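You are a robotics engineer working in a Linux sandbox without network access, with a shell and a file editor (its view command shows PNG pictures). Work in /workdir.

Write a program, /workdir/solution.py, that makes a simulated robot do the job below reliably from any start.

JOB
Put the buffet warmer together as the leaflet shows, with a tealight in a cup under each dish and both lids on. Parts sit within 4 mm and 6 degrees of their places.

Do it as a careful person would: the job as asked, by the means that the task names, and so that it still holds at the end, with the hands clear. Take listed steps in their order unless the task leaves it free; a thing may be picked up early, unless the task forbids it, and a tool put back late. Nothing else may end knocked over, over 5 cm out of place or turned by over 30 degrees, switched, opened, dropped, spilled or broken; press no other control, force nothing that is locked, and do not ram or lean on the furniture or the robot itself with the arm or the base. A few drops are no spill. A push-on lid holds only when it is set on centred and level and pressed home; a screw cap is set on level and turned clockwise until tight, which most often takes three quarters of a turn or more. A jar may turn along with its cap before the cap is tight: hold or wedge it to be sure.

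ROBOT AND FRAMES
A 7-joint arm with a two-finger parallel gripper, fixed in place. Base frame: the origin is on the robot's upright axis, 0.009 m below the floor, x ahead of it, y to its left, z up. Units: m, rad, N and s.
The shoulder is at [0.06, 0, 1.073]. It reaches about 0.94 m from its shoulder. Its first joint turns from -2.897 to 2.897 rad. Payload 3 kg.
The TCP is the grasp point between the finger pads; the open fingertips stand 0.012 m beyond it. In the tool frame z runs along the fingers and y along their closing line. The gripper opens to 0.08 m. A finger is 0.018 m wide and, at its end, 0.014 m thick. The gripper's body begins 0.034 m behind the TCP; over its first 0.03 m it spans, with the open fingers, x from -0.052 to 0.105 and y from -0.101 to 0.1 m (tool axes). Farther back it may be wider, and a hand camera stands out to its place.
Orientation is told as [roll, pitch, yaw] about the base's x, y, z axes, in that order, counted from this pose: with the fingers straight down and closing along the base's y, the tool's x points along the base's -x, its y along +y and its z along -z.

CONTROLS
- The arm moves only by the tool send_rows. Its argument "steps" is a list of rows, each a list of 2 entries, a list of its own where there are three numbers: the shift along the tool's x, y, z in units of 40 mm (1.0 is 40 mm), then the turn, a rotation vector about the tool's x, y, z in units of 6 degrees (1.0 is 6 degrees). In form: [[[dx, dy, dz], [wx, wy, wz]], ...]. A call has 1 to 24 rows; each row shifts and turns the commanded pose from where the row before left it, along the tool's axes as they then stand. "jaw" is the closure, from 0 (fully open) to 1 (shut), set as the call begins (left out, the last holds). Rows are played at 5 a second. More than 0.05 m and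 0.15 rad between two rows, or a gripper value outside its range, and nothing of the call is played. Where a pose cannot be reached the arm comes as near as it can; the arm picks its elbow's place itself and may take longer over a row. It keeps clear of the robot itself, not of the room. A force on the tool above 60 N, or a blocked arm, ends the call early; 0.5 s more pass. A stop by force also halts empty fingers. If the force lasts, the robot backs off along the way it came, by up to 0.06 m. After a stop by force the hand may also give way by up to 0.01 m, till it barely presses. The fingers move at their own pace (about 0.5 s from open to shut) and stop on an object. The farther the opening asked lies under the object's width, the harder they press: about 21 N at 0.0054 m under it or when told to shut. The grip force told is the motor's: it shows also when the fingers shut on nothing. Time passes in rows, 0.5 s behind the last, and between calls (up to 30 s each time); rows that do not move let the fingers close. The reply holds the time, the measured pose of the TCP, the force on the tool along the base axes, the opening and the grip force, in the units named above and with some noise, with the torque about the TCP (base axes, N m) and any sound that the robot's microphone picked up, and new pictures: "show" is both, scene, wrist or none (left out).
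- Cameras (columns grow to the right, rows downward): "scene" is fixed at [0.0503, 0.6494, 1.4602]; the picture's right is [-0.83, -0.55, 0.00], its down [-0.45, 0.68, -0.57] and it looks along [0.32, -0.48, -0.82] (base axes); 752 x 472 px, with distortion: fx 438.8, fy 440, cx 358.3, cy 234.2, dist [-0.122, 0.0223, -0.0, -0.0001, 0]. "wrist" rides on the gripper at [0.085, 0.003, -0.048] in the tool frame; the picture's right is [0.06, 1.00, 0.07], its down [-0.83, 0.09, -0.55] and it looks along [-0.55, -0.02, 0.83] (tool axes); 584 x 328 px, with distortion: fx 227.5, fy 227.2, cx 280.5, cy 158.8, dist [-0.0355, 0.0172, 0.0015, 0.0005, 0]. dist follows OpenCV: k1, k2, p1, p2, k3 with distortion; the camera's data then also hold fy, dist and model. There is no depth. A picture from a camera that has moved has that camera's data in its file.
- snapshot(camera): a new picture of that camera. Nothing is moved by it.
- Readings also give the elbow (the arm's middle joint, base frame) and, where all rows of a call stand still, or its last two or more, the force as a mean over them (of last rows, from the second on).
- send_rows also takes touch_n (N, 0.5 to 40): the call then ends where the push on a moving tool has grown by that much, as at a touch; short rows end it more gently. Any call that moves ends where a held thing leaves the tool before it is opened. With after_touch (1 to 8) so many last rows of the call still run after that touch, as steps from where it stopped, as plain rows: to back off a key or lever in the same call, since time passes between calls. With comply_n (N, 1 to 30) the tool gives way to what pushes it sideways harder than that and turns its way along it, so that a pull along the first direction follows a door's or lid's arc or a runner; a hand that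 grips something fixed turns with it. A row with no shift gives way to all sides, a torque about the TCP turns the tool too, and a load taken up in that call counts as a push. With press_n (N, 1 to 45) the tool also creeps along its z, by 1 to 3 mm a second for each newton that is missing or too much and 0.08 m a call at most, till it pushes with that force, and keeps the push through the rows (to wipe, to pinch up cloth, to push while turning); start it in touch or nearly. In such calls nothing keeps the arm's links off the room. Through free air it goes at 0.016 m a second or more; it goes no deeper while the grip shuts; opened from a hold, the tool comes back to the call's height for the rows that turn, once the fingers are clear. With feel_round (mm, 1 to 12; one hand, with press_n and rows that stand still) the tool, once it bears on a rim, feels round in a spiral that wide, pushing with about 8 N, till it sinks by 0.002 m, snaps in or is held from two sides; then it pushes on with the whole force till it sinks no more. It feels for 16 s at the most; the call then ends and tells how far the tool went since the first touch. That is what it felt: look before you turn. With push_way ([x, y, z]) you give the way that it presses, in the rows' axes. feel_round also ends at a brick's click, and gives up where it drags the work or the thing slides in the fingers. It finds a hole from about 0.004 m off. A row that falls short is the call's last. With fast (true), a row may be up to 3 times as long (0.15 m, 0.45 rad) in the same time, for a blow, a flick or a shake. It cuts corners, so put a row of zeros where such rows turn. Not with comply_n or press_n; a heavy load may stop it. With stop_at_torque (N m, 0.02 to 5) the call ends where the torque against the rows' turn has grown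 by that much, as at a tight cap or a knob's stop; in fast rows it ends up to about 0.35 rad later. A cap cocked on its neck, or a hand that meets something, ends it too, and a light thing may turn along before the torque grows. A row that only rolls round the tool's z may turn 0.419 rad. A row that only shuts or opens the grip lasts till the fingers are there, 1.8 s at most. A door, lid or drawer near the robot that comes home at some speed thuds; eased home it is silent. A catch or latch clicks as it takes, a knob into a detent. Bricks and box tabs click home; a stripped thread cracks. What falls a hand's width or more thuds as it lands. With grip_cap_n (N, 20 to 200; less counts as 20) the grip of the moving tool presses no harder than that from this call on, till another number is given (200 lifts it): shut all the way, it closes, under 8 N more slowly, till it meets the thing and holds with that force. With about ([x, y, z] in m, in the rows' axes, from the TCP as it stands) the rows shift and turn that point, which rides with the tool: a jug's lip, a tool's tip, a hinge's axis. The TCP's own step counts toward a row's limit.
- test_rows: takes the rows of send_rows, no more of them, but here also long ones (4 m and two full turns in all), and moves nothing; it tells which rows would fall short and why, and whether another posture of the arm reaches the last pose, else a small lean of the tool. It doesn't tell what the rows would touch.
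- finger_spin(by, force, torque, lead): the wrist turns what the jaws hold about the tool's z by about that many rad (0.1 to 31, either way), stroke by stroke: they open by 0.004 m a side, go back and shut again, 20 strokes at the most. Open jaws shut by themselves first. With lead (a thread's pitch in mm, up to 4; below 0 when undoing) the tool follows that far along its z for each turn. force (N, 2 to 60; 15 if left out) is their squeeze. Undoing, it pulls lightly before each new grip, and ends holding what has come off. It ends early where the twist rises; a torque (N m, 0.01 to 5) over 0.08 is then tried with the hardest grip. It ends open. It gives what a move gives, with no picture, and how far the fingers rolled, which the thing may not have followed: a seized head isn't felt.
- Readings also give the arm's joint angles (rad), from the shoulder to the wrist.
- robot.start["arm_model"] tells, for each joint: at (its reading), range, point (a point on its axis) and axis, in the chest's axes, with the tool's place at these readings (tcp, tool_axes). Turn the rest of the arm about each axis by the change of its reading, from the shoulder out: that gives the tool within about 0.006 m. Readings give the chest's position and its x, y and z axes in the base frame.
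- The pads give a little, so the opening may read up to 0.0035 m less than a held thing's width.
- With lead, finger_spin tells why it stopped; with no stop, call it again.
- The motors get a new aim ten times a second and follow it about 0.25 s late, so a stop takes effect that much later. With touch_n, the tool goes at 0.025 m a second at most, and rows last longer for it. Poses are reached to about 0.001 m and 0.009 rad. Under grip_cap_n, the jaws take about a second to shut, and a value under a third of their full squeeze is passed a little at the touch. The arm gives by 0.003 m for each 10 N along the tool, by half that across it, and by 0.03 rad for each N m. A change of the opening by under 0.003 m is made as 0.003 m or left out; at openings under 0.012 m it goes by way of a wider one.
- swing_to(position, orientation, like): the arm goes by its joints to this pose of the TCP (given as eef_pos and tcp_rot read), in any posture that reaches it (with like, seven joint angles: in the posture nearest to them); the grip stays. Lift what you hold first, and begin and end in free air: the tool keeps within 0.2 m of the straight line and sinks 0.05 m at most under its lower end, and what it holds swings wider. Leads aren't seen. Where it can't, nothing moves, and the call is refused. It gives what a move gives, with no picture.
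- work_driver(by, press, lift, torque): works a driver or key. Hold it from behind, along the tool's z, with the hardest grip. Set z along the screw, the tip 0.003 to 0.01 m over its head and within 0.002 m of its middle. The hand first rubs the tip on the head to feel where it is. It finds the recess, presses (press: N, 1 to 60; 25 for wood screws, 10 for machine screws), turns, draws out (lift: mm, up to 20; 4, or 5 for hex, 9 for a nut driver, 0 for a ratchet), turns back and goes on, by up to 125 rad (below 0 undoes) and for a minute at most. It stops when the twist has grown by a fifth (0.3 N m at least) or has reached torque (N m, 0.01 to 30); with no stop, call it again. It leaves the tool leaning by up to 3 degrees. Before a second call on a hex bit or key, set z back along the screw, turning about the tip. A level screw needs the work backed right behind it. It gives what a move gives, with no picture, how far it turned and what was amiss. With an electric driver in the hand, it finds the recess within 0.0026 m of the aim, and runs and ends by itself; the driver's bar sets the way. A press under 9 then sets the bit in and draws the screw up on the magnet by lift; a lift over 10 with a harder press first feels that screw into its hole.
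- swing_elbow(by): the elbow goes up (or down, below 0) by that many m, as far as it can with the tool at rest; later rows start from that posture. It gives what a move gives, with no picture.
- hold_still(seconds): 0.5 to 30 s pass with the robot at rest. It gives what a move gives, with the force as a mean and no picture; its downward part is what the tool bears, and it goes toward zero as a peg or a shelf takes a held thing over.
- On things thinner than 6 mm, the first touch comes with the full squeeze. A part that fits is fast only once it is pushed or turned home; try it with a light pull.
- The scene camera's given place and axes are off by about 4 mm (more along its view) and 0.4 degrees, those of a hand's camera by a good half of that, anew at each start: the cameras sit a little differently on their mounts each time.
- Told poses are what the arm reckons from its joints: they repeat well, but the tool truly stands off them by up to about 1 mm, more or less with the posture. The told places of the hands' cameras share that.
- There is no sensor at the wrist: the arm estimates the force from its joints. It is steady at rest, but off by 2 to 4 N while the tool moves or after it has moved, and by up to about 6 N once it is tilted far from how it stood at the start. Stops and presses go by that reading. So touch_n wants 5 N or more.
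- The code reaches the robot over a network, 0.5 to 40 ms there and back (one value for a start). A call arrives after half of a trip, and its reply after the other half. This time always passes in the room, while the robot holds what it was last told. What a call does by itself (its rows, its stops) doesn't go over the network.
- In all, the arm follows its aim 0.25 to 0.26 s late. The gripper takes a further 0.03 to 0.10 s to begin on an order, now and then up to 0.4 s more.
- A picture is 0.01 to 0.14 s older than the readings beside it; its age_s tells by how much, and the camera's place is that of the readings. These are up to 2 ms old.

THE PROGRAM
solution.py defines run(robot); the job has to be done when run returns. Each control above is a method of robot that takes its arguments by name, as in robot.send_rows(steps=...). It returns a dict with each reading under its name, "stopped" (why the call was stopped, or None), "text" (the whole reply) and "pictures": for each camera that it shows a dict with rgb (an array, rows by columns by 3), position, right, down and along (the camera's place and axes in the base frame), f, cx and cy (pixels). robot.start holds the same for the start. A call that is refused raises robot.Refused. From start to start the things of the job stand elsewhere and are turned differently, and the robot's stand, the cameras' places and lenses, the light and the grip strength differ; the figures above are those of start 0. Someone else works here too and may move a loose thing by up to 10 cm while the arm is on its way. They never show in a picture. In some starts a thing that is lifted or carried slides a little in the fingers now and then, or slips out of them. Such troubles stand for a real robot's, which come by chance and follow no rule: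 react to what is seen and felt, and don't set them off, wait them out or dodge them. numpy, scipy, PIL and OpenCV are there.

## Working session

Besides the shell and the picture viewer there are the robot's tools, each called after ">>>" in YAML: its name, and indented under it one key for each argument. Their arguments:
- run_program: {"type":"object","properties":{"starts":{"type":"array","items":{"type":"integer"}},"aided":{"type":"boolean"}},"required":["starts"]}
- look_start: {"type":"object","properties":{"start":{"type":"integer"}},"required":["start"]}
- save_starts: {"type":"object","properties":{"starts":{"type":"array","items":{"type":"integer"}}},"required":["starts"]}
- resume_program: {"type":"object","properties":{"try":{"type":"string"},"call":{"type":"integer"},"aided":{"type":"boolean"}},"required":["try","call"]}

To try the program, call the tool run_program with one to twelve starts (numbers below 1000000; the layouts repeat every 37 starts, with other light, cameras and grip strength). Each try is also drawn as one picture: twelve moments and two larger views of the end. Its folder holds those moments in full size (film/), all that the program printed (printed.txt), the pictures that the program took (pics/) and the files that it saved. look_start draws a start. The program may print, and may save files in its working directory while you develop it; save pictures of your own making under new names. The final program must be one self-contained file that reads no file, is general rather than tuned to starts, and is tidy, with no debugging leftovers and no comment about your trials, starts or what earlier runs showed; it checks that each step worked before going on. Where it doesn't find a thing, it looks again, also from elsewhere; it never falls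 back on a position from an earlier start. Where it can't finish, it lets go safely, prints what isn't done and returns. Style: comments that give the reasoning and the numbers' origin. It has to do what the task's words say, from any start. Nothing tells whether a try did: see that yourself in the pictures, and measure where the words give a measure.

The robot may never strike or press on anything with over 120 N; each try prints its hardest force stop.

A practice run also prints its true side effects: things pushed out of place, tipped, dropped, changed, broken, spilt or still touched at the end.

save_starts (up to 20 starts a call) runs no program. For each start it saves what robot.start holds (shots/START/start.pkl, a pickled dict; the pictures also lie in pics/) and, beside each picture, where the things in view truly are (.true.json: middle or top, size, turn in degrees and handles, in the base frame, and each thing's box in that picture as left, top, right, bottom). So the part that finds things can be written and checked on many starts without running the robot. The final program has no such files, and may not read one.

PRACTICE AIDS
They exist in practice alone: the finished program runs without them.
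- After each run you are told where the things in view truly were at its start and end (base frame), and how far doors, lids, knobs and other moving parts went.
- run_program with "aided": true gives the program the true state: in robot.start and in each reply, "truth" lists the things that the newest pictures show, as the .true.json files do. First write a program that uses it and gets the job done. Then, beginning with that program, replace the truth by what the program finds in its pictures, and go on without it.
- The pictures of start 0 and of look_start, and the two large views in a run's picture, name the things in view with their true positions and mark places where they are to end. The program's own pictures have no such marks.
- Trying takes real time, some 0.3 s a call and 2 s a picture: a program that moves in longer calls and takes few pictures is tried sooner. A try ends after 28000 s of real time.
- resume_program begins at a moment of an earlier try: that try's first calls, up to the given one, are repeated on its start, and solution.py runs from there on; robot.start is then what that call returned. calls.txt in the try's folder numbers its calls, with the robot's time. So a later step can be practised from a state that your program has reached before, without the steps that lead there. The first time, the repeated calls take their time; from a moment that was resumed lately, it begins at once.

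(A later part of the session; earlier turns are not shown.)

>>> run_program:
  starts: [14,15,37,38,39,42,47,48,49,53,54,55]
  aided: true

```text
start 14: the program ran to its end; ended at 746 s after 413 calls; force stops 0; side effects: none; picture: runs/020_start14/film.png
truly, at the start (base frame, m): warmer base middle [0.443, 0.543, 0.757], turned -49.0 degrees; top frame middle [0.306, 0.437, 0.758], turned -50.0 degrees; side panel middle [0.623, 0.378, 0.805], turned 136.0 degrees; burner cup middle [0.588, 0.286, 0.759], turned 73.0 degrees; tealight middle [0.568, 0.337, 0.763], turned 16.0 degrees; small steel dish middle [0.133, 0.575, 0.777], turned -118.0 degrees; small steel lid middle [0.225, 0.674, 0.769], turned -139.0 degrees; side panel middle [0.656, 0.413, 0.805], turned 136.0 degrees; burner cup middle [0.656, 0.211, 0.752], turned 112.0 degrees; tealight middle [0.714, 0.286, 0.756], turned -29.0 degrees; small steel dish middle [0.029, 0.685, 0.777], turned 146.0 degrees; small steel lid middle [0.187, 0.81, 0.769], turned -157.0 degrees; slotted board middle [0.589, 0.343, 0.756], turned -44.0 degrees
truly, at the end (base frame, m): warmer base middle [0.443, 0.543, 0.757], turned -49.0 degrees; top frame middle [0.443, 0.544, 0.862], turned -49.0 degrees; side panel middle [0.365, 0.632, 0.805], turned -139.0 degrees; small steel dish middle [0.479, 0.501, 0.829], turned 131.0 degrees; small steel lid middle [0.479, 0.501, 0.864], turned 131.0 degrees; small steel dish middle [0.407, 0.586, 0.829], turned 131.0 degrees; small steel lid middle [0.407, 0.586, 0.864], turned 130.0 degrees; buffet warmer leaflet middle [0.625, 0.742, 0.877], turned -46.0 degrees; serving board middle [0.136, 0.677, 0.748], turned -47.0 degrees
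410 The buffet warmer is complete.
413 c 0,0,z16 -1,0,z16|t -1,0,z25 -0,-0,z25|p 0,-0,z63 -0,0,z63|f -1,1,z121|d -0,-0,z87 -1,1,z87|l -0,-0,z124 -1,1,z124

start 15: the program ran to its end; ended at 849 s after 479 calls; force stops 0; side effects: none; picture: runs/020_start15/film.png
truly, at the start (base frame, m): warmer base middle [0.545, 0.344, 0.745], turned -54.0 degrees; top frame middle [0.412, 0.271, 0.747], turned -53.0 degrees; side panel middle [0.697, 0.142, 0.791], turned 116.0 degrees; burner cup middle [0.567, 0.141, 0.748], turned -174.0 degrees; tealight middle [0.659, -0.031, 0.744], turned -74.0 degrees; small steel dish middle [0.308, 0.722, 0.764], turned -172.0 degrees; small steel lid middle [0.176, 0.642, 0.756], turned 26.0 degrees; side panel middle [0.766, 0.157, 0.791], turned 123.0 degrees; burner cup middle [0.588, 0.048, 0.748], turned -21.0 degrees; tealight middle [0.835, -0.026, 0.744], turned 9.0 degrees; small steel dish middle [0.375, 0.565, 0.764], turned 70.0 degrees; small steel lid middle [0.231, 0.462, 0.756], turned 84.0 degrees; slotted board middle [0.67, 0.111, 0.744], turned -63.0 degrees
truly, at the end (base frame, m): warmer base middle [0.545, 0.344, 0.745], turned -54.0 degrees; top frame middle [0.545, 0.343, 0.847], turned -54.0 degrees; side panel middle [0.612, 0.251, 0.792], turned -144.0 degrees; burner cup middle [0.576, 0.3, 0.749], turned -158.0 degrees; tealight middle [0.576, 0.3, 0.756], turned -35.0 degrees; small steel dish middle [0.576, 0.298, 0.815], turned 126.0 degrees; small steel lid middle [0.577, 0.299, 0.849], turned -55.0 degrees; side panel middle [0.478, 0.437, 0.792], turned -144.0 degrees; burner cup middle [0.514, 0.387, 0.749], turned -8.0 degrees; tealight middle [0.513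, 0.387, 0.756], turned 55.0 degrees; small steel dish middle [0.513, 0.386, 0.815], turned 126.0 degrees; small steel lid middle [0.514, 0.386, 0.849], turned 126.0 degrees; buffet warmer leaflet middle [0.746, 0.542, 0.865], turned -41.0 degrees; serving board middle [0.28, 0.564, 0.737], turned -56.0 degrees; slotted board middle [0.67, 0.111, 0.744], turned -63.0 degrees
41 Setback: the part slipped out of the fingers.
127 Setback: the tealight has been moved.
476 The buffet warmer is complete.
479 c 0,-1,z17 1,0,z17|t 0,-1,z24 -0,-1,z24|p 0,-0,z63 -0,0,z63|f 1,-1,z121|d 2,-2,z87 1,-1,z87|l 2,-1,z123 1,-0,z123

start 37: the program ran to its end; ended at 833 s after 482 calls; force stops 0; side effects: none; picture: runs/020_start37/film.png
truly, at the start (base frame, m): warmer base middle [0.691, 0.434, 0.763], turned -55.0 degrees; top frame middle [0.548, 0.332, 0.764], turned -49.0 degrees; side panel middle [0.82, 0.205, 0.811], turned 123.0 degrees; burner cup middle [0.689, 0.145, 0.765], turned -16.0 degrees; tealight middle [0.762, 0.183, 0.769], turned -140.0 degrees; small steel dish middle [0.407, 0.769, 0.782], turned 46.0 degrees; small steel lid middle [0.326, 0.633, 0.773], turned 140.0 degrees; side panel middle [0.835, 0.227, 0.811], turned 122.0 degrees; burner cup middle [0.727, 0.094, 0.765], turned -95.0 degrees; tealight middle [0.809, 0.119, 0.769], turned 62.0 degrees; small steel dish middle [0.513, 0.646, 0.782], turned -108.0 degrees; small steel lid middle [0.424, 0.534, 0.773], turned -12.0 degrees
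truly, at the end (base frame, m): warmer base middle [0.691, 0.433, 0.763], turned -55.0 degrees; top frame middle [0.692, 0.433, 0.87], turned -55.0 degrees; side panel middle [0.622, 0.533, 0.812], turned -145.0 degrees; burner cup middle [0.658, 0.48, 0.766], turned -7.0 degrees; small steel dish middle [0.723, 0.387, 0.837], turned -55.0 degrees; small steel lid middle [0.66, 0.479, 0.872], turned 125.0 degrees; side panel middle [0.76, 0.333, 0.812], turned -145.0 degrees; burner cup middle [0.724, 0.386, 0.766], turned -66.0 degrees; tealight middle [0.723, 0.387, 0.774], turned 13.0 degrees; small steel dish middle [0.66, 0.478, 0.837], turned -55.0 degrees; small steel lid middle [0.724, 0.388, 0.872], turned -55.0 degrees; buffet warmer leaflet middle [0.937, 0.584, 0.882], turned -50.0 degrees; serving board middle [0.42, 0.641, 0.753], turned -40.0 degrees; slotted board middle [0.778, 0.177, 0.761], turned -57.0 degrees
341 Setback: the part slipped out of the fingers.
479 The buffet warmer is complete.
482 c -1,-0,z17 1,0,z17|t -0,-1,z25 -1,-0,z25|p -0,1,z63 0,-1,z63|f 1,1,z122|d -1,-0,z89 2,0,z89|l 1,1,z124 -1,1,z124

start 38: the program ran to its end; ended at 768 s after 441 calls; force stops 0; side effects: none; picture: runs/020_start38/film.png
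truly, at the start (base frame, m): warmer base middle [0.422, 0.577, 0.751], turned -42.0 degrees; top frame middle [0.31, 0.436, 0.753], turned -35.0 degrees; side panel middle [0.621, 0.392, 0.798], turned 150.0 degrees; burner cup middle [0.532, 0.308, 0.754], turned 34.0 degrees; tealight middle [0.59, 0.34, 0.758], turned 152.0 degrees; small steel dish middle [0.097, 0.783, 0.771], turned 6.0 degrees; small steel lid middle [0.005, 0.664, 0.763], turned 156.0 degrees; side panel middle [0.658, 0.408, 0.798], turned 163.0 degrees; burner cup middle [0.61, 0.236, 0.754], turned 130.0 degrees; tealight middle [0.634, 0.297, 0.758], turned 45.0 degrees; small steel dish middle [0.215, 0.708, 0.771], turned 157.0 degrees; small steel lid middle [0.091, 0.577, 0.763], turned -38.0 degrees; slotted board middle [0.597, 0.35, 0.75], turned -30.0 degrees
truly, at the end (base frame, m): warmer base middle [0.422, 0.577, 0.751], turned -42.0 degrees; top frame middle [0.421, 0.577, 0.855], turned -42.0 degrees; side panel middle [0.335, 0.655, 0.799], turned -132.0 degrees; burner cup middle [0.381, 0.613, 0.755], turned 80.0 degrees; tealight middle [0.382, 0.614, 0.762], turned 163.0 degrees; small steel dish middle [0.461, 0.541, 0.822], turned -42.0 degrees; small steel lid middle [0.381, 0.612, 0.856], turned 138.0 degrees; side panel middle [0.508, 0.5, 0.799], turned -132.0 degrees; burner cup middle [0.462, 0.54, 0.755], turned 153.0 degrees; tealight middle [0.462, 0.541, 0.762], turned 15.0 degrees; small steel dish middle [0.38, 0.613, 0.822], turned 138.0 degrees; small steel lid middle [0.462, 0.541, 0.856], turned -42.0 degrees; buffet warmer leaflet middle [0.667, 0.694, 0.871], turned -50.0 degrees; slotted board middle [0.598, 0.352, 0.75], turned -30.0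 degrees
438 The buffet warmer is complete.
441 c -0,-1,z17 0,-1,z17|t -0,1,z24 -1,0,z24|p -1,-0,z63 -1,0,z63|f -1,-1,z122|d -1,-1,z87 -1,-1,z87|l 0,-1,z123 -1,0,z123

start 39: the program ran to its end; ended at 732 s after 406 calls; force stops 0; side effects: none; picture: runs/020_start39/film.png
truly, at the start (base frame, m): warmer base middle [0.536, 0.436, 0.76], turned -56.0 degrees; top frame middle [0.413, 0.312, 0.762], turned -51.0 degrees; side panel middle [0.682, 0.221, 0.809], turned 170.0 degrees; burner cup middle [0.59, 0.196, 0.763], turned -26.0 degrees; tealight middle [0.76, 0.099, 0.759], turned -172.0 degrees; small steel dish middle [0.223, 0.703, 0.78], turned 134.0 degrees; small steel lid middle [0.072, 0.612, 0.771], turned -169.0 degrees; side panel middle [0.711, 0.261, 0.809], turned 145.0 degrees; burner cup middle [0.632, 0.098, 0.763], turned 26.0 degrees; tealight middle [0.64, 0.183, 0.767], turned 40.0 degrees; small steel dish middle [0.335, 0.582, 0.78], turned -156.0 degrees; small steel lid middle [0.197, 0.47, 0.771], turned 127.0 degrees; slotted board middle [0.653, 0.18, 0.759], turned -35.0 degrees
truly, at the end (base frame, m): warmer base middle [0.536, 0.436, 0.76], turned -56.0 degrees; top frame middle [0.537, 0.436, 0.867], turned -56.0 degrees; side panel middle [0.603, 0.335, 0.81], turned -146.0 degrees; small steel dish middle [0.505, 0.483, 0.834], turned 124.0 degrees; small steel lid middle [0.567, 0.39, 0.869], turned 124.0 degrees; side panel middle [0.469, 0.536, 0.81], turned -146.0 degrees; small steel dish middle [0.567, 0.39, 0.834], turned 123.0 degrees; small steel lid middle [0.506, 0.483, 0.869], turned 124.0 degrees; buffet warmer leaflet middle [0.73, 0.578, 0.88], turned -53.0 degrees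; serving board middle [0.222, 0.582, 0.751], turned -48.0 degrees; slotted board middle [0.653, 0.18, 0.759], turned -35.0 degrees
403 The buffet warmer is complete.
406 c -0,-1,z17 1,1,z17|t 1,1,z25 1,-0,z25|p 1,-1,z64 0,0,z64|f 1,1,z121|d 0,1,z88 -1,-0,z88|l -1,-0,z123 1,1,z123

start 42: the program ran to its end; ended at 1602 s after 662 calls; force stops 0; side effects: none; picture: runs/020_start42/film.png
truly, at the start (base frame, m): warmer base middle [0.521, 0.58, 0.758], turned -46.0 degrees; top frame middle [0.378, 0.45, 0.759], turned -44.0 degrees; side panel middle [0.676, 0.352, 0.804], turned -22.0 degrees; burner cup middle [0.521, 0.319, 0.76], turned -116.0 degrees; tealight middle [0.761, 0.269, 0.756], turned 79.0 degrees; small steel dish middle [0.239, 0.646, 0.776], turned 112.0 degrees; small steel lid middle [0.247, 0.843, 0.768], turned -74.0 degrees; side panel middle [0.712, 0.382, 0.804], turned 129.0 degrees; burner cup middle [0.597, 0.252, 0.76], turned 116.0 degrees; tealight middle [0.66, 0.255, 0.764], turned 32.0 degrees; small steel dish middle [0.353, 0.723, 0.776], turned -149.0 degrees; small steel lid middle [0.129, 0.756, 0.768], turned -60.0 degrees; slotted board middle [0.639, 0.322, 0.756], turned -51.0 degrees
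truly, at the end (base frame, m): warmer base middle [0.521, 0.58, 0.758], turned -46.0 degrees; top frame middle [0.518, 0.575, 0.87], turned -43.0 degrees; side panel middle [0.602, 0.498, 0.805], turned 44.0 degrees; burner cup middle [0.558, 0.542, 0.761], turned -101.0 degrees; tealight middle [0.485, 0.619, 0.768], turned 35.0 degrees; small steel dish middle [0.239, 0.646, 0.776], turned 112.0 degrees; small steel lid middle [0.247, 0.843, 0.768], turned -74.0 degrees; side panel middle [0.442, 0.663, 0.805], turned -136.0 degrees; burner cup middle [0.485, 0.619, 0.761], turned -173.0 degrees; tealight middle [0.559, 0.541, 0.768], turned 27.0 degrees; small steel dish middle [0.353, 0.723, 0.776], turned -149.0 degrees; small steel lid middle [0.129, 0.756, 0.768], turned -60.0 degrees; buffet warmer leaflet middle [0.74, 0.62, 0.878], turned -49.0 degrees; slotted board middle [0.639, 0.322, 0.756], turned -51.0 degrees
276 Setback: the part slipped out of the fingers.
309 Setback: a panel has not been found.
343 Setback: a panel has not been found.
376 Setback: a panel has not been found.
415 Setback: the panel cannot be made out.
435 Setback: the panel cannot be made out.
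451 Setback: the panel cannot be made out.
467 Setback: the panel cannot be made out.
483 Setback: the panel cannot be made out.
499 Setback: the panel cannot be made out.
515 Setback: the panel cannot be made out.
531 Setback: the panel cannot be made out.
547 Setback: the panel cannot be made out.
563 Setback: the panel cannot be made out.
579 Setback: the panel cannot be made out.
595 Setback: the panel cannot be made out.
611 Setback: the panel cannot be made out.
627 Setback: the panel cannot be made out.
643 Setback: the panel cannot be made out.
659 Setback: the panel cannot be made out.
659 Stopped, because there were too many setbacks. Not done: 1 x panel, 1 x frame, 2 x dish, 2 x lid.
662 c -1,0,z17 1,1,z17|t 1,1,z24 1,0,z24|p 0,1,z64 0,1,z64|f 2,-6,z133|d -190,-157,z33 -166,-22,z33|l -326,-14,z24 -345,-160,z24

start 47: the program ran to its end; ended at 816 s after 472 calls; force stops 0; side effects: none; picture: runs/020_start47/film.png
truly, at the start (base frame, m): warmer base middle [0.581, 0.347, 0.751], turned -58.0 degrees; top frame middle [0.445, 0.261, 0.753], turned -52.0 degrees; side panel middle [0.688, 0.115, 0.797], turned 143.0 degrees; burner cup middle [0.824, 0.048, 0.746], turned 18.0 degrees; tealight middle [0.579, 0.072, 0.757], turned -75.0 degrees; small steel dish middle [0.415, 0.686, 0.77], turned 14.0 degrees; small steel lid middle [0.254, 0.483, 0.762], turned -13.0 degrees; side panel middle [0.751, 0.156, 0.797], turned -28.0 degrees; burner cup middle [0.62, 0.132, 0.754], turned -51.0 degrees; tealight middle [0.683, 0.076, 0.757], turned -169.0 degrees; small steel dish middle [0.244, 0.625, 0.77], turned 48.0 degrees; small steel lid middle [0.413, 0.519, 0.762], turned 167.0 degrees; slotted board middle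 [0.681, 0.095, 0.75], turned -49.0 degrees
truly, at the end (base frame, m): warmer base middle [0.581, 0.348, 0.751], turned -58.0 degrees; top frame middle [0.581, 0.347, 0.852], turned -57.0 degrees; side panel middle [0.521, 0.443, 0.798], turned -148.0 degrees; small steel dish middle [0.61, 0.301, 0.821], turned -58.0 degrees; small steel lid middle [0.61, 0.302, 0.853], turned -58.0 degrees; side panel middle [0.642, 0.252, 0.798], turned 32.0 degrees; small steel dish middle [0.552, 0.391, 0.821], turned -58.0 degrees; small steel lid middle [0.553, 0.392, 0.853], turned 122.0 degrees; buffet warmer leaflet middle [0.753, 0.545, 0.871], turned -48.0 degrees; serving board middle [0.313, 0.569, 0.743], turned -71.0 degrees; slotted board middle [0.681, 0.095, 0.75], turned -49.0 degrees
469 The buffet warmer is complete.
472 c 0,-0,z17 1,-0,z17|t 0,-0,z25 1,0,z25|p 1,-1,z64 0,1,z64|f 1,-1,z122|d 2,-0,z88 1,-2,z88|l 1,0,z123 1,-0,z123

start 48: the program ran to its end; ended at 751 s after 411 calls; force stops 0; side effects: none; picture: runs/020_start48/film.png
truly, at the start (base frame, m): warmer base middle [0.455, 0.475, 0.755], turned -44.0 degrees; top frame middle [0.326, 0.357, 0.756], turned 146.0 degrees; side panel middle [0.616, 0.298, 0.803], turned 138.0 degrees; burner cup middle [0.481, 0.235, 0.757], turned -78.0 degrees; tealight middle [0.588, 0.268, 0.761], turned -121.0 degrees; small steel dish middle [0.109, 0.715, 0.775], turned -135.0 degrees; small steel lid middle [0.12, 0.514, 0.766], turned -49.0 degrees; side panel middle [0.656, 0.347, 0.803], turned -36.0 degrees; burner cup middle [0.721, 0.229, 0.749], turned -170.0 degrees; tealight middle [0.61, 0.135, 0.753], turned -21.0 degrees; small steel dish middle [-0.011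, 0.633, 0.775], turned 103.0 degrees; small steel lid middle [0.244, 0.642, 0.766], turned 142.0 degrees; slotted board middle [0.583, 0.262, 0.753], turned -42.0 degrees
truly, at the end (base frame, m): warmer base middle [0.455, 0.475, 0.755], turned -44.0 degrees; top frame middle [0.455, 0.476, 0.862], turned 136.0 degrees; side panel middle [0.369, 0.559, 0.804], turned -135.0 degrees; small steel dish middle [0.494, 0.437, 0.828], turned 136.0 degrees; small steel lid middle [0.495, 0.436, 0.863], turned -44.0 degrees; side panel middle [0.541, 0.392, 0.804], turned 46.0 degrees; small steel dish middle [0.414, 0.514, 0.828], turned 136.0 degrees; small steel lid middle [0.415, 0.515, 0.863], turned 136.0 degrees; slotted board middle [0.583, 0.262, 0.753], turned -42.0 degrees; buffet warmer leaflet middle [0.58, 0.743, 0.874], turned -24.0 degrees
67 Setback: the cup has been moved.
408 The buffet warmer is complete.
411 c -1,2,z16 0,-1,z16|t -0,1,z24 -0,-0,z24|p 0,1,z63 -1,0,z63|f -1,1,z122|d -2,-0,z87 -0,-0,z87|l -0,-0,z123 -0,1,z123

start 49: the program ran to its end; ended at 887 s after 510 calls; force stops 0; side effects: none; picture: runs/020_start49/film.png
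truly, at the start (base frame, m): warmer base middle [0.555, 0.519, 0.763], turned -55.0 degrees; top frame middle [0.421, 0.387, 0.764], turned -57.0 degrees; side panel middle [0.703, 0.296, 0.811], turned 130.0 degrees; burner cup middle [0.545, 0.253, 0.765], turned -169.0 degrees; tealight middle [0.635, 0.278, 0.769], turned 105.0 degrees; small steel dish middle [0.373, 0.709, 0.782], turned 43.0 degrees; small steel lid middle [0.154, 0.667, 0.774], turned 25.0 degrees; side panel middle [0.715, 0.337, 0.811], turned 118.0 degrees; burner cup middle [0.691, 0.123, 0.757], turned 167.0 degrees; tealight middle [0.609, 0.179, 0.769], turned 154.0 degrees; small steel dish middle [0.282, 0.59, 0.782], turned 138.0 degrees; small steel lid middle [0.247, 0.776, 0.774], turned 140.0 degrees; serving board middle [0.268, 0.693, 0.753], turned -35.0 degrees
truly, at the end (base frame, m): warmer base middle [0.556, 0.518, 0.763], turned -55.0 degrees; top frame middle [0.556, 0.518, 0.87], turned -55.0 degrees; side panel middle [0.487, 0.617, 0.812], turned -145.0 degrees; burner cup middle [0.523, 0.565, 0.766], turned -132.0 degrees; tealight middle [0.588, 0.472, 0.774], turned 101.0 degrees; small steel dish middle [0.588, 0.472, 0.836], turned -55.0 degrees; small steel lid middle [0.588, 0.471, 0.872], turned -55.0 degrees; side panel middle [0.626, 0.419, 0.812], turned -145.0 degrees; burner cup middle [0.588, 0.472, 0.766], turned -119.0 degrees; tealight middle [0.523, 0.565, 0.774], turned -173.0 degrees; small steel dish middle [0.524, 0.563, 0.836], turned 125.0 degrees; small steel lid middle [0.523, 0.563, 0.872], turned 125.0 degrees; buffet warmer leaflet middle [0.752, 0.626, 0.882], turned -46.0 degrees; serving board middle [0.268, 0.693, 0.753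], turned -35.0 degrees; slotted board middle [0.665, 0.265, 0.761], turned -50.0 degrees
244 Setback: the panel has slid too far to be carried.
453 Setback: the lid does not yet sit right.
507 The buffet warmer is complete.
510 c -1,-0,z17 -0,-0,z17|t -0,-0,z25 -1,-0,z25|p 0,0,z64 1,1,z64|f 0,0,z122|d -0,-0,z88 1,-0,z88|l 0,-1,z124 1,-1,z124

start 53: the program ran to its end; ended at 1003 s after 572 calls; force stops 0; side effects: none; picture: runs/020_start53/film.png
truly, at the start (base frame, m): warmer base middle [0.619, 0.535, 0.755], turned 132.0 degrees; top frame middle [0.473, 0.422, 0.757], turned -56.0 degrees; side panel middle [0.767, 0.311, 0.803], turned -80.0 degrees; burner cup middle [0.614, 0.285, 0.758], turned -36.0 degrees; tealight middle [0.697, 0.29, 0.762], turned -92.0 degrees; small steel lid middle [0.225, 0.772, 0.767], turned 157.0 degrees; side panel middle [0.791, 0.336, 0.803], turned 119.0 degrees; burner cup middle [0.706, 0.155, 0.75], turned 13.0 degrees; tealight middle [0.832, 0.241, 0.759], turned -18.0 degrees; small steel dish middle [0.453, 0.727, 0.775], turned 116.0 degrees; small steel lid middle [0.318, 0.657, 0.767], turned -47.0 degrees; slotted board middle [0.723, 0.29, 0.754], turned -64.0 degrees
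truly, at the end (base frame, m): warmer base middle [0.619, 0.535, 0.755], turned 132.0 degrees; top frame middle [0.618, 0.534, 0.86], turned -48.0 degrees; side panel middle [0.698, 0.448, 0.804], turned -138.0 degrees; small steel dish middle [0.656, 0.493, 0.827], turned -49.0 degrees; small steel lid middle [0.656, 0.494, 0.862], turned 130.0 degrees; side panel middle [0.54, 0.623, 0.804], turned -138.0 degrees; small steel dish middle [0.583, 0.575, 0.827], turned 132.0 degrees; small steel lid middle [0.582, 0.574, 0.862], turned -48.0 degrees; buffet warmer leaflet middle [0.836, 0.671, 0.875], turned -45.0 degrees; slotted board middle [0.723, 0.29, 0.754], turned -64.0 degrees
23 Setback: the hand's aim is out of reach.
102 Setback: the part slipped out of the fingers.
393 Setback: the part slipped out of the fingers.
569 The buffet warmer is complete.
572 c 0,0,z18 -0,-1,z18|t -0,-0,z26 -1,-0,z26|p 0,-0,z64 1,-0,z64|f -0,1,z122|d -1,1,z88 -1,-0,z88|l -0,-0,z124 -1,1,z124

start 54: the program ran to its end; ended at 792 s after 455 calls; force stops 0; side effects: none; picture: runs/020_start54/film.png
truly, at the start (base frame, m): warmer base middle [0.488, 0.48, 0.756], turned -59.0 degrees; top frame middle [0.338, 0.386, 0.758], turned -53.0 degrees; side panel middle [0.642, 0.249, 0.802], turned -18.0 degrees; burner cup middle [0.502, 0.206, 0.759], turned -26.0 degrees; tealight middle [0.71, 0.162, 0.755], turned -45.0 degrees; small steel dish middle [0.215, 0.832, 0.775], turned -102.0 degrees; small steel lid middle [0.09, 0.657, 0.767], turned -178.0 degrees; side panel middle [0.675, 0.287, 0.802], turned 132.0 degrees; burner cup middle [0.589, 0.143, 0.759], turned 130.0 degrees; tealight middle [0.609, 0.355, 0.759], turned 145.0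 degrees; small steel dish middle [0.287, 0.665, 0.775], turned 158.0 degrees; small steel lid middle [0.176, 0.532, 0.767], turned 54.0 degrees; serving board middle [0.191, 0.664, 0.747], turned -48.0 degrees
truly, at the end (base frame, m): warmer base middle [0.487, 0.48, 0.756], turned -59.0 degrees; top frame middle [0.487, 0.48, 0.858], turned -59.0 degrees; side panel middle [0.547, 0.383, 0.803], turned 31.0 degrees; small steel dish middle [0.46, 0.525, 0.826], turned -59.0 degrees; small steel lid middle [0.515, 0.434, 0.859], turned 121.0 degrees; side panel middle [0.428, 0.578, 0.803], turned -149.0 degrees; small steel dish middle [0.514, 0.434, 0.826], turned 121.0 degrees; small steel lid middle [0.46, 0.524, 0.859], turned 121.0 degrees; buffet warmer leaflet middle [0.665, 0.71, 0.876], turned -56.0 degrees; serving board middle [0.191, 0.664, 0.747], turned -48.0 degrees; slotted board middle [0.605, 0.224, 0.755], turned -48.0 degrees
452 The buffet warmer is complete.
455 c 1,0,z17 1,0,z17|t 0,-1,z25 0,2,z25|p -0,1,z63t1 -0,-0,z63|f 0,0,z122|d 1,0,z88 0,-1,z88|l 1,0,z123 2,-0,z123

start 55: the program ran to its end; ended at 650 s after 357 calls; force stops 0; side effects: none; picture: runs/020_start55/film.png
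truly, at the start (base frame, m): warmer base middle [0.511, 0.477, 0.745], turned -46.0 degrees; top frame middle [0.403, 0.345, 0.747], turned -45.0 degrees; side panel middle [0.679, 0.25, 0.792], turned 118.0 degrees; burner cup middle [0.797, 0.194, 0.74], turned -168.0 degrees; tealight middle [0.592, 0.296, 0.749], turned 52.0 degrees; small steel dish middle [0.243, 0.768, 0.764], turned 143.0 degrees; small steel lid middle [0.341, 0.647, 0.756], turned -79.0 degrees; side panel middle [0.734, 0.288, 0.792], turned 103.0 degrees; burner cup middle [0.637, 0.22, 0.748], turned 146.0 degrees; tealight middle [0.71, 0.151, 0.748], turned -33.0 degrees; small steel dish middle [0.254, 0.528, 0.764], turned 52.0 degrees; small steel lid middle [0.158, 0.648, 0.756], turned -83.0 degrees; serving board middle [0.254, 0.649, 0.736], turned -44.0 degrees
truly, at the end (base frame, m): warmer base middle [0.509, 0.477, 0.745], turned -46.0 degrees; top frame middle [0.403, 0.345, 0.747], turned -45.0 degrees; side panel middle [0.59, 0.395, 0.793], turned -136.0 degrees; burner cup middle [0.547, 0.437, 0.749], turned 121.0 degrees; tealight middle [0.547, 0.438, 0.756], turned -38.0 degrees; small steel dish middle [0.243, 0.768, 0.764], turned 143.0 degrees; small steel lid middle [0.341, 0.647, 0.756], turned -79.0 degrees; side panel middle [0.788, 0.3, 0.739], turned 94.0 degrees; burner cup middle [0.471, 0.516, 0.749], turned -147.0 degrees; tealight middle [0.471, 0.517, 0.756], turned 55.0 degrees; small steel dish middle [0.254, 0.528, 0.764], turned 52.0 degrees; small steel lid middle [0.158, 0.648, 0.756], turned -83.0 degrees; slotted board middle [0.631, 0.265, 0.744], turned -33.0 degrees; buffet warmer leaflet middle [0.719, 0.656, 0.865], turned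 -48.0 degrees
46 Setback: the part slipped out of the fingers.
190 Setback: the panel has slid too far to be carried.
261 Setback: the board is not where it was.
296 Setback: the hand met something on its way to the panel.
300 Setback: the hand's aim is out of reach.
304 Setback: the hand's aim is out of reach.
307 Setback: the hand's aim is out of reach.
311 Setback: the hand's aim is out of reach.
315 Setback: the hand's aim is out of reach.
319 Setback: the hand's aim is out of reach.
323 Setback: the hand's aim is out of reach.
326 Setback: the hand's aim is out of reach.
330 Setback: the hand's aim is out of reach.
334 Setback: the hand's aim is out of reach.
337 Setback: the hand's aim is out of reach.
341 Setback: the hand's aim is out of reach.
344 Setback: the hand's aim is out of reach.
347 Setback: the hand's aim is out of reach.
351 Setback: the hand's aim is out of reach.
354 Setback: the hand's aim is out of reach.
354 Stopped, because there were too many setbacks. Not done: 1 x panel, 1 x frame, 2 x dish, 2 x lid.
357 c 0,-0,z18 0,-0,z18|t -0,0,z25 -0,0,z25|p -2,1,z63t2 204,78,z7t94|f 21,-168,z16|d -339,11,z33 -159,-148,z33|l -184,-3,z25 -312,-134,z25
```

```bash
cd /workdir; ls; ls dev dev/src; wc -l dev/src/*.py; ls runs | tail -30
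```

```text
__pycache__
dev
pics
runs
shots
solution.py
start0
view
dev:
build.sh
crops.py
dims.py
ev.py
explib.py
faces.pkl
h_layby.py
h_light.py
h_panel.py
hist.py
lib.py
mkresume.py
montage.py
ref.pkl
show.py
slides.py
src
sub.py
t1.py
t10.py
t10b.py
t11.py
t12.py
t13.py
t14.py
t15.py
t16.py
t17.py
t18.py
t19.py
t2.py
t20.py
t21.py
t22.py
t3.py
t4.py
t5.py
t6.py
t7.py
t8.py
t9.py
v1.py
v2.py
v3.py
vis.py
x_common.py
x_fresh.py
x_hold.py
x_log.py
x_man.py
x_resume.py
x_survey.py

dev/src:
00_head.py
10_shapes.py
20_vision.py
30_search.py
40_arm.py
50_plan.py
60_scene.py
70_job.py
   97 dev/src/00_head.py
  303 dev/src/10_shapes.py
  270 dev/src/20_vision.py
   88 dev/src/30_search.py
  167 dev/src/40_arm.py
  266 dev/src/50_plan.py
  294 dev/src/60_scene.py
  332 dev/src/70_job.py
 1817 total
013_start56
014_start1
014_start11
014_start12
014_start13
014_start18
014_start19
014_start3
014_start4
014_start6
014_start7
014_start8
014_start9
015_start11
016_start11
017_start11
018_start19
019_start19
020_start14
020_start15
020_start37
020_start38
020_start39
020_start42
020_start47
020_start48
020_start49
020_start53
020_start54
020_start55
```

```bash
cd /workdir/dev; cat src/00_head.py src/10_shapes.py
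```

```text
"""Put the buffet warmer together in the order that its leaflet shows.

The base stays where it stands. Onto it go the two burner cups, the tealights,
the side panels, the top frame, the dishes and the lids.

The fits leave about a millimetre of play, so every part is located by fitting a
model of its edges to pictures of the hand camera, whose mounting is calibrated
on the base first. A part is looked at again just before it is gripped, in the
hand just before it is set down, and once more after it has been let go.
"""
from collections import namedtuple
from functools import cached_property
from itertools import product

import cv2
import numpy as np
from scipy import ndimage
from scipy.linalg import eigh
from scipy.spatial import ConvexHull, cKDTree
from scipy.spatial.transform import Rotation

MM = 0.001
X, Y, Z = np.eye(3)


# ---------------------------------------------------------------- geometry

def unit(v):
    v = np.asarray(v, float)
    return v / (np.linalg.norm(v, axis=-1, keepdims=True) + 1e-12)


def norm(v):
    return np.linalg.norm(v, axis=-1)


def turn(rotvec):
    return cv2.Rodrigues(np.array(rotvec, float))[0]


def rotvec(matrix):
    return Rotation.from_matrix(matrix).as_rotvec()


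def wrap(angle, period=2 * np.pi):
    return (angle + period / 2) % period - period / 2


def bearing(v):
    return float(np.arctan2(v[1], v[0]))


def heading(angle):
    return np.array([np.cos(angle), np.sin(angle), 0.0])


class Pose:
    """A rigid placement: `pose @ pose` chains, `pose @ points` maps points."""

    def __init__(self, p=(0, 0, 0), R=np.eye(3)):
        self.p = np.array(p, float)
        self.R = np.array(R, float)

    def __matmul__(self, other):
        if isinstance(other, Pose):
            R = self.R @ other.R
            # One Newton step toward a true rotation keeps rounding errors from building up.
            return Pose(self.p + self.R @ other.p, 1.5 * R - 0.5 * R @ R.T @ R)
        return np.asarray(other, float) @ self.R.T + self.p

    def inv(self):
        return Pose(-self.p @ self.R, self.R.T)

    def shifted(self, by):
        return Pose(self.p + by, self.R)

    def turned(self, by, about=None):
        about = self.p if about is None else about
        R = turn(by)
        return Pose(about + R @ (self.p - about), R @ self.R)

    def at_height(self, z):
        return Pose((*self.p[:2], z), self.R)

    @property
    def yaw(self):
        return bearing(self.R[:, 0])

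    @property
    def tilt(self):
        return float(np.arccos(np.clip(self.R[2, 2], -1, 1)))


def upright(p, yaw=0.0):
    return Pose(p, turn(yaw * Z))


# ------------------------------------------------------------------- parts
BASE_HALF = [134.5, 67.6, 7.6, 1.5]
RING = [57, 25.8, 29.1, 12.4]
CHANNEL = [122, 5.8, 65, 26.2]
MOUTH = [3.1, 61.1]
FRAME_HALF = [140, 70, 2]
OPENING = [57, 45.3, 53.8]
SLOT = [122, 34, 2.7, 12.5]
HANDLE = [136.2, 3.3, 19.4, 28.5]
PANEL = [59.85, 1.5, 97.5, 2]
TAB = [34, 10.8, 108.4, 3.4]
FLANGE = [54.1, 62.6, 22, 49.2]
BOWL = [44.9, 53.4, 13]
BOWL_FOOT = [37.7, 45.5, 7]
LID = [52.15, 60.6, 20.2, 8.5]
SKIRT = [43, 51.5, 12]
KNOB = [11.5, 19, 32.2, 1.2]
CUP = [24, 21, 15.2, 23.9]
LIGHT = [18.75, 23.4]
BOARD_HALF = [85, 125, 8]
HOLDERS_TOP = (0, 75, 24)
LEAFLET = [210, 136, 264]


def rounded(half_x, half_y, radius=0.0, at=(0, 0), facets=6):
    """Counter-clockwise outline of a rectangle with rounded corners, or a circle."""
    points = []
    for k, (sx, sy) in enumerate(((1, 1), (-1, 1), (-1, -1), (1, -1))):
        for a in (k + np.linspace(0, 1, facets + 1)) * np.pi / 2:
            points.append((sx * (half_x - radius) + radius * np.cos(a),
                           sy * (half_y - radius) + radius * np.sin(a)))
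    points = np.array(points) + at
    return points[norm(points - np.roll(points, 1, 0)) > 1e-6]


def circle(radius, at=(0, 0), facets=8):
    """The corners lie a little outside, so that the facets' middles are on the circle."""
    radius = radius / np.cos(np.pi / 4 / facets)
    return rounded(radius, radius, radius, at, facets)


def at_height(outline, z):
    return np.column_stack([outline, np.full(len(outline), float(z))])


def lattice(xs, ys, zs):
    return np.stack(np.meshgrid(xs, ys, zs), -1).reshape(-1, 3) * MM


# An edge shows whenever its first face does, only as a silhouette, or only in a close-up.
PLAIN, SILHOUETTE, CLOSE_UP = range(3)


class Shape:
    """A part's visible edges, its convex solids (what it hides) and its skin (what can be hit).

    An edge sample holds its place, its direction, the normals of the two faces that meet
    there, and `shade`: +1 or -1 where the first face is known to be lighter or darker than
    what lies beyond the edge. Its `kind` tells when it can be seen.
    """

    def __init__(self, name, period):
        self.name = name
        self.period = period        # the part looks the same after this turn; 0 if it is round
        self.edges = np.zeros((0, 14))
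        self.planes = np.zeros((0, 4))
        self.first_plane = []
        self.skin = np.zeros((0, 3))
        self.dark = np.zeros((0, 3))    # points on its black paint

    def line(self, a, b, face, side, shade=0, kind=PLAIN, pitch=5.0):
        a, b = np.asarray(a, float), np.asarray(b, float)
        count = max(1, int(round(norm(b - a) / pitch)))
        points = a + (np.arange(count)[:, None] + 0.5) / count * (b - a)
        rest = np.r_[unit(b - a), face, side, shade, kind]
        self.edges = np.vstack([self.edges, np.hstack([points * MM, np.tile(rest, (count, 1))])])
        self.skin = np.vstack([self.skin, points * MM])

    def loop(self, corners, face=Z, hole=False, **style):
        for a, b in zip(corners, np.roll(corners, -1, 0)):
            side = unit(np.cross(b - a, face))
            self.line(a, b, face, -side if hole else side, **style)

    def wall(self, rings, shade=0):
        """The silhouettes of a body that runs through these outlines, from its foot up."""
        rings = np.array(rings)
        ahead = np.roll(rings, -1, 1)
        faces = unit(np.cross((ahead - rings)[:-1], np.diff(rings, axis=0)))
        axis = unit(rings[-1].mean(0) - rings[0].mean(0))
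        caps = np.tile(axis, (1, rings.shape[1], 1))
        bands = np.concatenate([-caps, faces, caps])
        for i in range(len(rings)):
            for j in range(rings.shape[1]):
                self.line(rings[i, j], ahead[i, j], bands[i + 1, j], bands[i, j], shade, SILHOUETTE)
                if i:
                    self.line(rings[i - 1, j], rings[i, j], faces[i - 1, j], faces[i - 1, j - 1],
                              shade, SILHOUETTE)

    def solid(self, *rings):
        planes = ConvexHull(np.vstack(rings) * MM).equations
        self.first_plane.append(len(self.planes))
        self.planes = np.vstack([self.planes, np.unique(planes.round(6), axis=0)])

    def prism(self, outline, foot, top):
        rings = [at_height(outline, foot), at_height(outline, top)]
        self.solid(*rings)
        return rings


def base_shape():
    shape = Shape("base", np.pi)
    shape.wall(shape.prism(rounded(*BASE_HALF[:2]), BASE_HALF[3], BASE_HALF[2]))
    for end in (-1, 1):
        at = (end * RING[0], 0)
        shape.loop(at_height(circle(RING[1], at), RING[3]), hole=True, shade=1)
        shape.loop(at_height(circle(RING[2], at), RING[3]), shade=1)
        at = (end * CHANNEL[0], 0)
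        _, top = shape.prism(rounded(*CHANNEL[1:3], at=at), BASE_HALF[2], CHANNEL[3])
        shape.loop(top)
        shape.loop(at_height(rounded(*MOUTH, at=at), CHANNEL[3]), hole=True, shade=1)
    shape.dark = lattice((-105, -57, 0, 57, 105), (-50, 0, 50), BASE_HALF[2])
    return shape


def frame_shape():
    shape = Shape("frame", np.pi)
    hx, hy, top = FRAME_HALF
    shape.loop(at_height(rounded(hx, hy), top))
    shape.prism(rounded(OPENING[0] - OPENING[1], hy), 0, top)
    inner = OPENING[0] + OPENING[1]
    for end in (-1, 1):
        shape.loop(at_height(rounded(*OPENING[1:], at=(end * OPENING[0], 0)), top), hole=True)
        shape.prism(rounded((hx - inner) / 2, hy, at=(end * (hx + inner) / 2, 0)), 0, top)
        shape.prism(rounded(hx, (hy - OPENING[2]) / 2, at=(0, end * (hy + OPENING[2]) / 2)), 0, top)
        for side in (-1, 1):
            slot = rounded(*SLOT[2:], at=(end * SLOT[0], side * SLOT[1]))
            shape.loop(at_height(slot, top), hole=True)
        shape.wall(shape.prism(rounded(*HANDLE[1:3], at=(end * HANDLE[0], 0)), top, HANDLE[3]), -1)
    shape.dark = lattice((-HANDLE[0], HANDLE[0]), (-12, 0, 12), HANDLE[3] * 0.6)
    return shape


def panel_shape():
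    shape = Shape("panel", np.pi)
    half, thick, top, cut = PANEL
    mid, tab, tip, bevel = TAB

    def faces(outline):
        return [np.array([(x, y, z) for x, z in outline], float) for y in (thick, -thick)]

    def tab_at(x):
        return [(x + tab, top), (x + tab, tip - bevel), (x + tab - bevel, tip),
                (x - tab + bevel, tip), (x - tab, tip - bevel), (x - tab, top)]

    body = [(-half, top), (-half, cut), (cut - half, 0), (half - cut, 0), (half, cut), (half, top)]
    front, back = faces(body + tab_at(mid) + tab_at(-mid))
    shape.wall([front, back], -1)
    shape.edges = shape.edges[shape.edges[:, 2] > 0]    # its foot is lost in its own shadow
    # A held panel is seen edge-on, and only the creases across its edge tell if it has slid.
    sides = unit(np.cross(np.roll(front, -1, 0) - front, -Y))
    for k, corner in enumerate(front):
        shape.line(corner * (1, 0.7, 1), corner * (1, -0.7, 1), sides[k], sides[k - 1], 0, CLOSE_UP, 0.7)
    for outline in (body, tab_at(mid), tab_at(-mid)):
        shape.solid(*faces(outline))
    shape.skin = np.vstack([shape.skin, lattice(np.linspace(-half, half, 13), 0, np.linspace(0, top, 11))])
    shape.dark = np.vstack([lattice((-52, -26, 0, 26, 52), 0, (30, 62, 90)), lattice((-mid, mid), 0, top + 5)])
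    return shape


def dish_shape():
    shape = Shape("dish", np.pi)
    top = FLANGE[3]
    under, rim = shape.prism(rounded(*FLANGE[:3]), top - 2.3, top)
    shape.loop(rim)
    shape.loop(under[::-1], face=-Z, kind=SILHOUETTE)
    foot, mouth = at_height(rounded(*BOWL_FOOT), 0), at_height(rounded(*BOWL), top)
    shape.loop(mouth, hole=True)
    shape.solid(foot, mouth)
    shape.loop(foot[::-1], face=-Z, kind=SILHOUETTE)
    return shape


def lid_shape():
    shape = Shape("lid", np.pi)
    shape.loop(shape.prism(rounded(*LID[:3]), LID[3] - 1, LID[3])[1])
    radius, foot, top, bevel = KNOB
    rings = [at_height(circle(r, facets=5), z) for r, z in
             ((radius - bevel, foot), (radius, foot + bevel), (radius, top - bevel), (radius - bevel, top))]
    shape.wall(rings, -1)
    shape.solid(*rings)
    shape.skin = np.vstack([shape.skin, at_height(rounded(*SKIRT), 0) * MM])
    shape.dark = lattice((-5, 5), (-5, 5), top - 3)
    return shape


def cup_shape():
    shape = Shape("cup", 0)
    foot, rim = at_height(circle(CUP[3]), 0), at_height(circle(CUP[0]), CUP[2])
    shape.solid(foot, rim)
    shape.wall([foot, rim])
    shape.loop(foot[::-1], face=-Z)
    shape.loop(rim)
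    shape.loop(at_height(circle(CUP[1]), CUP[2]), hole=True)
    return shape


def tealight_shape():
    shape = Shape("tealight", 0)
    foot, top = shape.prism(circle(LIGHT[0]), 0, LIGHT[1])
    shape.wall([foot, top])
    shape.loop(foot[::-1], face=-Z)
    shape.loop(top, shade=1)
    return shape


def board_shape():
    """The panels come on this board, at the end with its four slotted holders."""
    shape = Shape("board", 2 * np.pi)
    foot, top = shape.prism(rounded(*BOARD_HALF[:2]), 0, BOARD_HALF[2])
    shape.loop(top)
    holders = lattice(np.outer((-1, 1), np.arange(28, 53, 6)), np.add.outer((50, 100), (-6, 6)), (16, 24))
    shape.skin = np.vstack([shape.skin, foot * MM, holders])
    return shape


def leaflet_shape():
    """A sheet that leans back on its stand. The hand's camera sees its lower edge and the sides."""
    shape = Shape("leaflet", 2 * np.pi)
    half, back, top = LEAFLET
    up, face = np.array([0, back, top]), unit((0, -top, back))
    shape.line(-half * X, half * X, Z, -Y)
    for side in (-X, X):
        shape.line(half * side, half * side + up / 2, face, side, shade=1)
    shape.solid([half * side + s * up + d * Y for side in (-X, X) for s in (0, 1) for d in (0, 1)])
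    shape.skin = np.array([x * X + s * up for x in np.linspace(-half, half, 29) for s in np.linspace(0, 1, 21)]) * MM
    return shape


def finger_shape():
    """In tool axes, from the pad's face. It only ever hides things."""
    shape = Shape("finger", 0)
    _, root = shape.prism(rounded(9, 7, at=(0, 7)), 12, -4)
    shape.solid(root, at_height(rounded(10, 12, at=(0, 24)), -34))
    return shape


def all_shapes():
    return {s.name: s for s in (base_shape(), frame_shape(), panel_shape(), dish_shape(),
                                lid_shape(), cup_shape(), tealight_shape(), board_shape(),
                                leaflet_shape(), finger_shape())}


SHAPES = all_shapes()


class Part:
    """One thing in the room: its shape, its size relative to that shape and its pose."""

    def __init__(self, name, pose, scale=1.0):
        self.name = name
        self.shape = SHAPES[name]
        self.pose = pose
        self.scale = scale
        self.seat = None        # where it has been seen to sit in the warmer
        self.doubtful = False   # it was taken only for want of a better match

    def at(self, *local_mm):
        return self.pose @ (np.array(local_mm) * MM * self.scale)

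    def moved_to(self, pose):
        return Part(self.name, pose, self.scale)

    def middle(self):
        return self.at(0, 0, self.shape.skin[:, 2].max() / 2 / MM)

    def skin(self):
        return self.pose @ (self.shape.skin * self.scale)

    def foot(self):
        return self.skin()[:, 2].min()

    def top(self):
        return self.skin()[:, 2].max()

    def lies_under(self, others):
        """The share of the part that has one of the others over it."""
        skin = self.skin()
        return np.any([other.blocks(skin, skin + Z, 0) for other in others], 0).mean()

    def blocks(self, starts, ends, margin):
        """Which of these stretches of sight pass through the part, grown by the margin?"""
        into = self.pose.inv()
        normals, offsets = self.shape.planes[:, :3], self.shape.planes[:, 3] * self.scale - margin
        outside = (into @ starts) @ normals.T + offsets
        rate = ((ends - starts) @ into.R.T) @ normals.T
        rate[np.abs(rate) < 1e-9] = 1e-9
        cross = -outside / rate
        enter = np.maximum.reduceat(np.where(rate < 0, cross, 0), self.shape.first_plane, axis=1)
        leave = np.minimum.reduceat(np.where(rate > 0, cross, 1), self.shape.first_plane, axis=1)
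        return (np.minimum(leave, 1) > np.maximum(enter, 0)).any(1)
```

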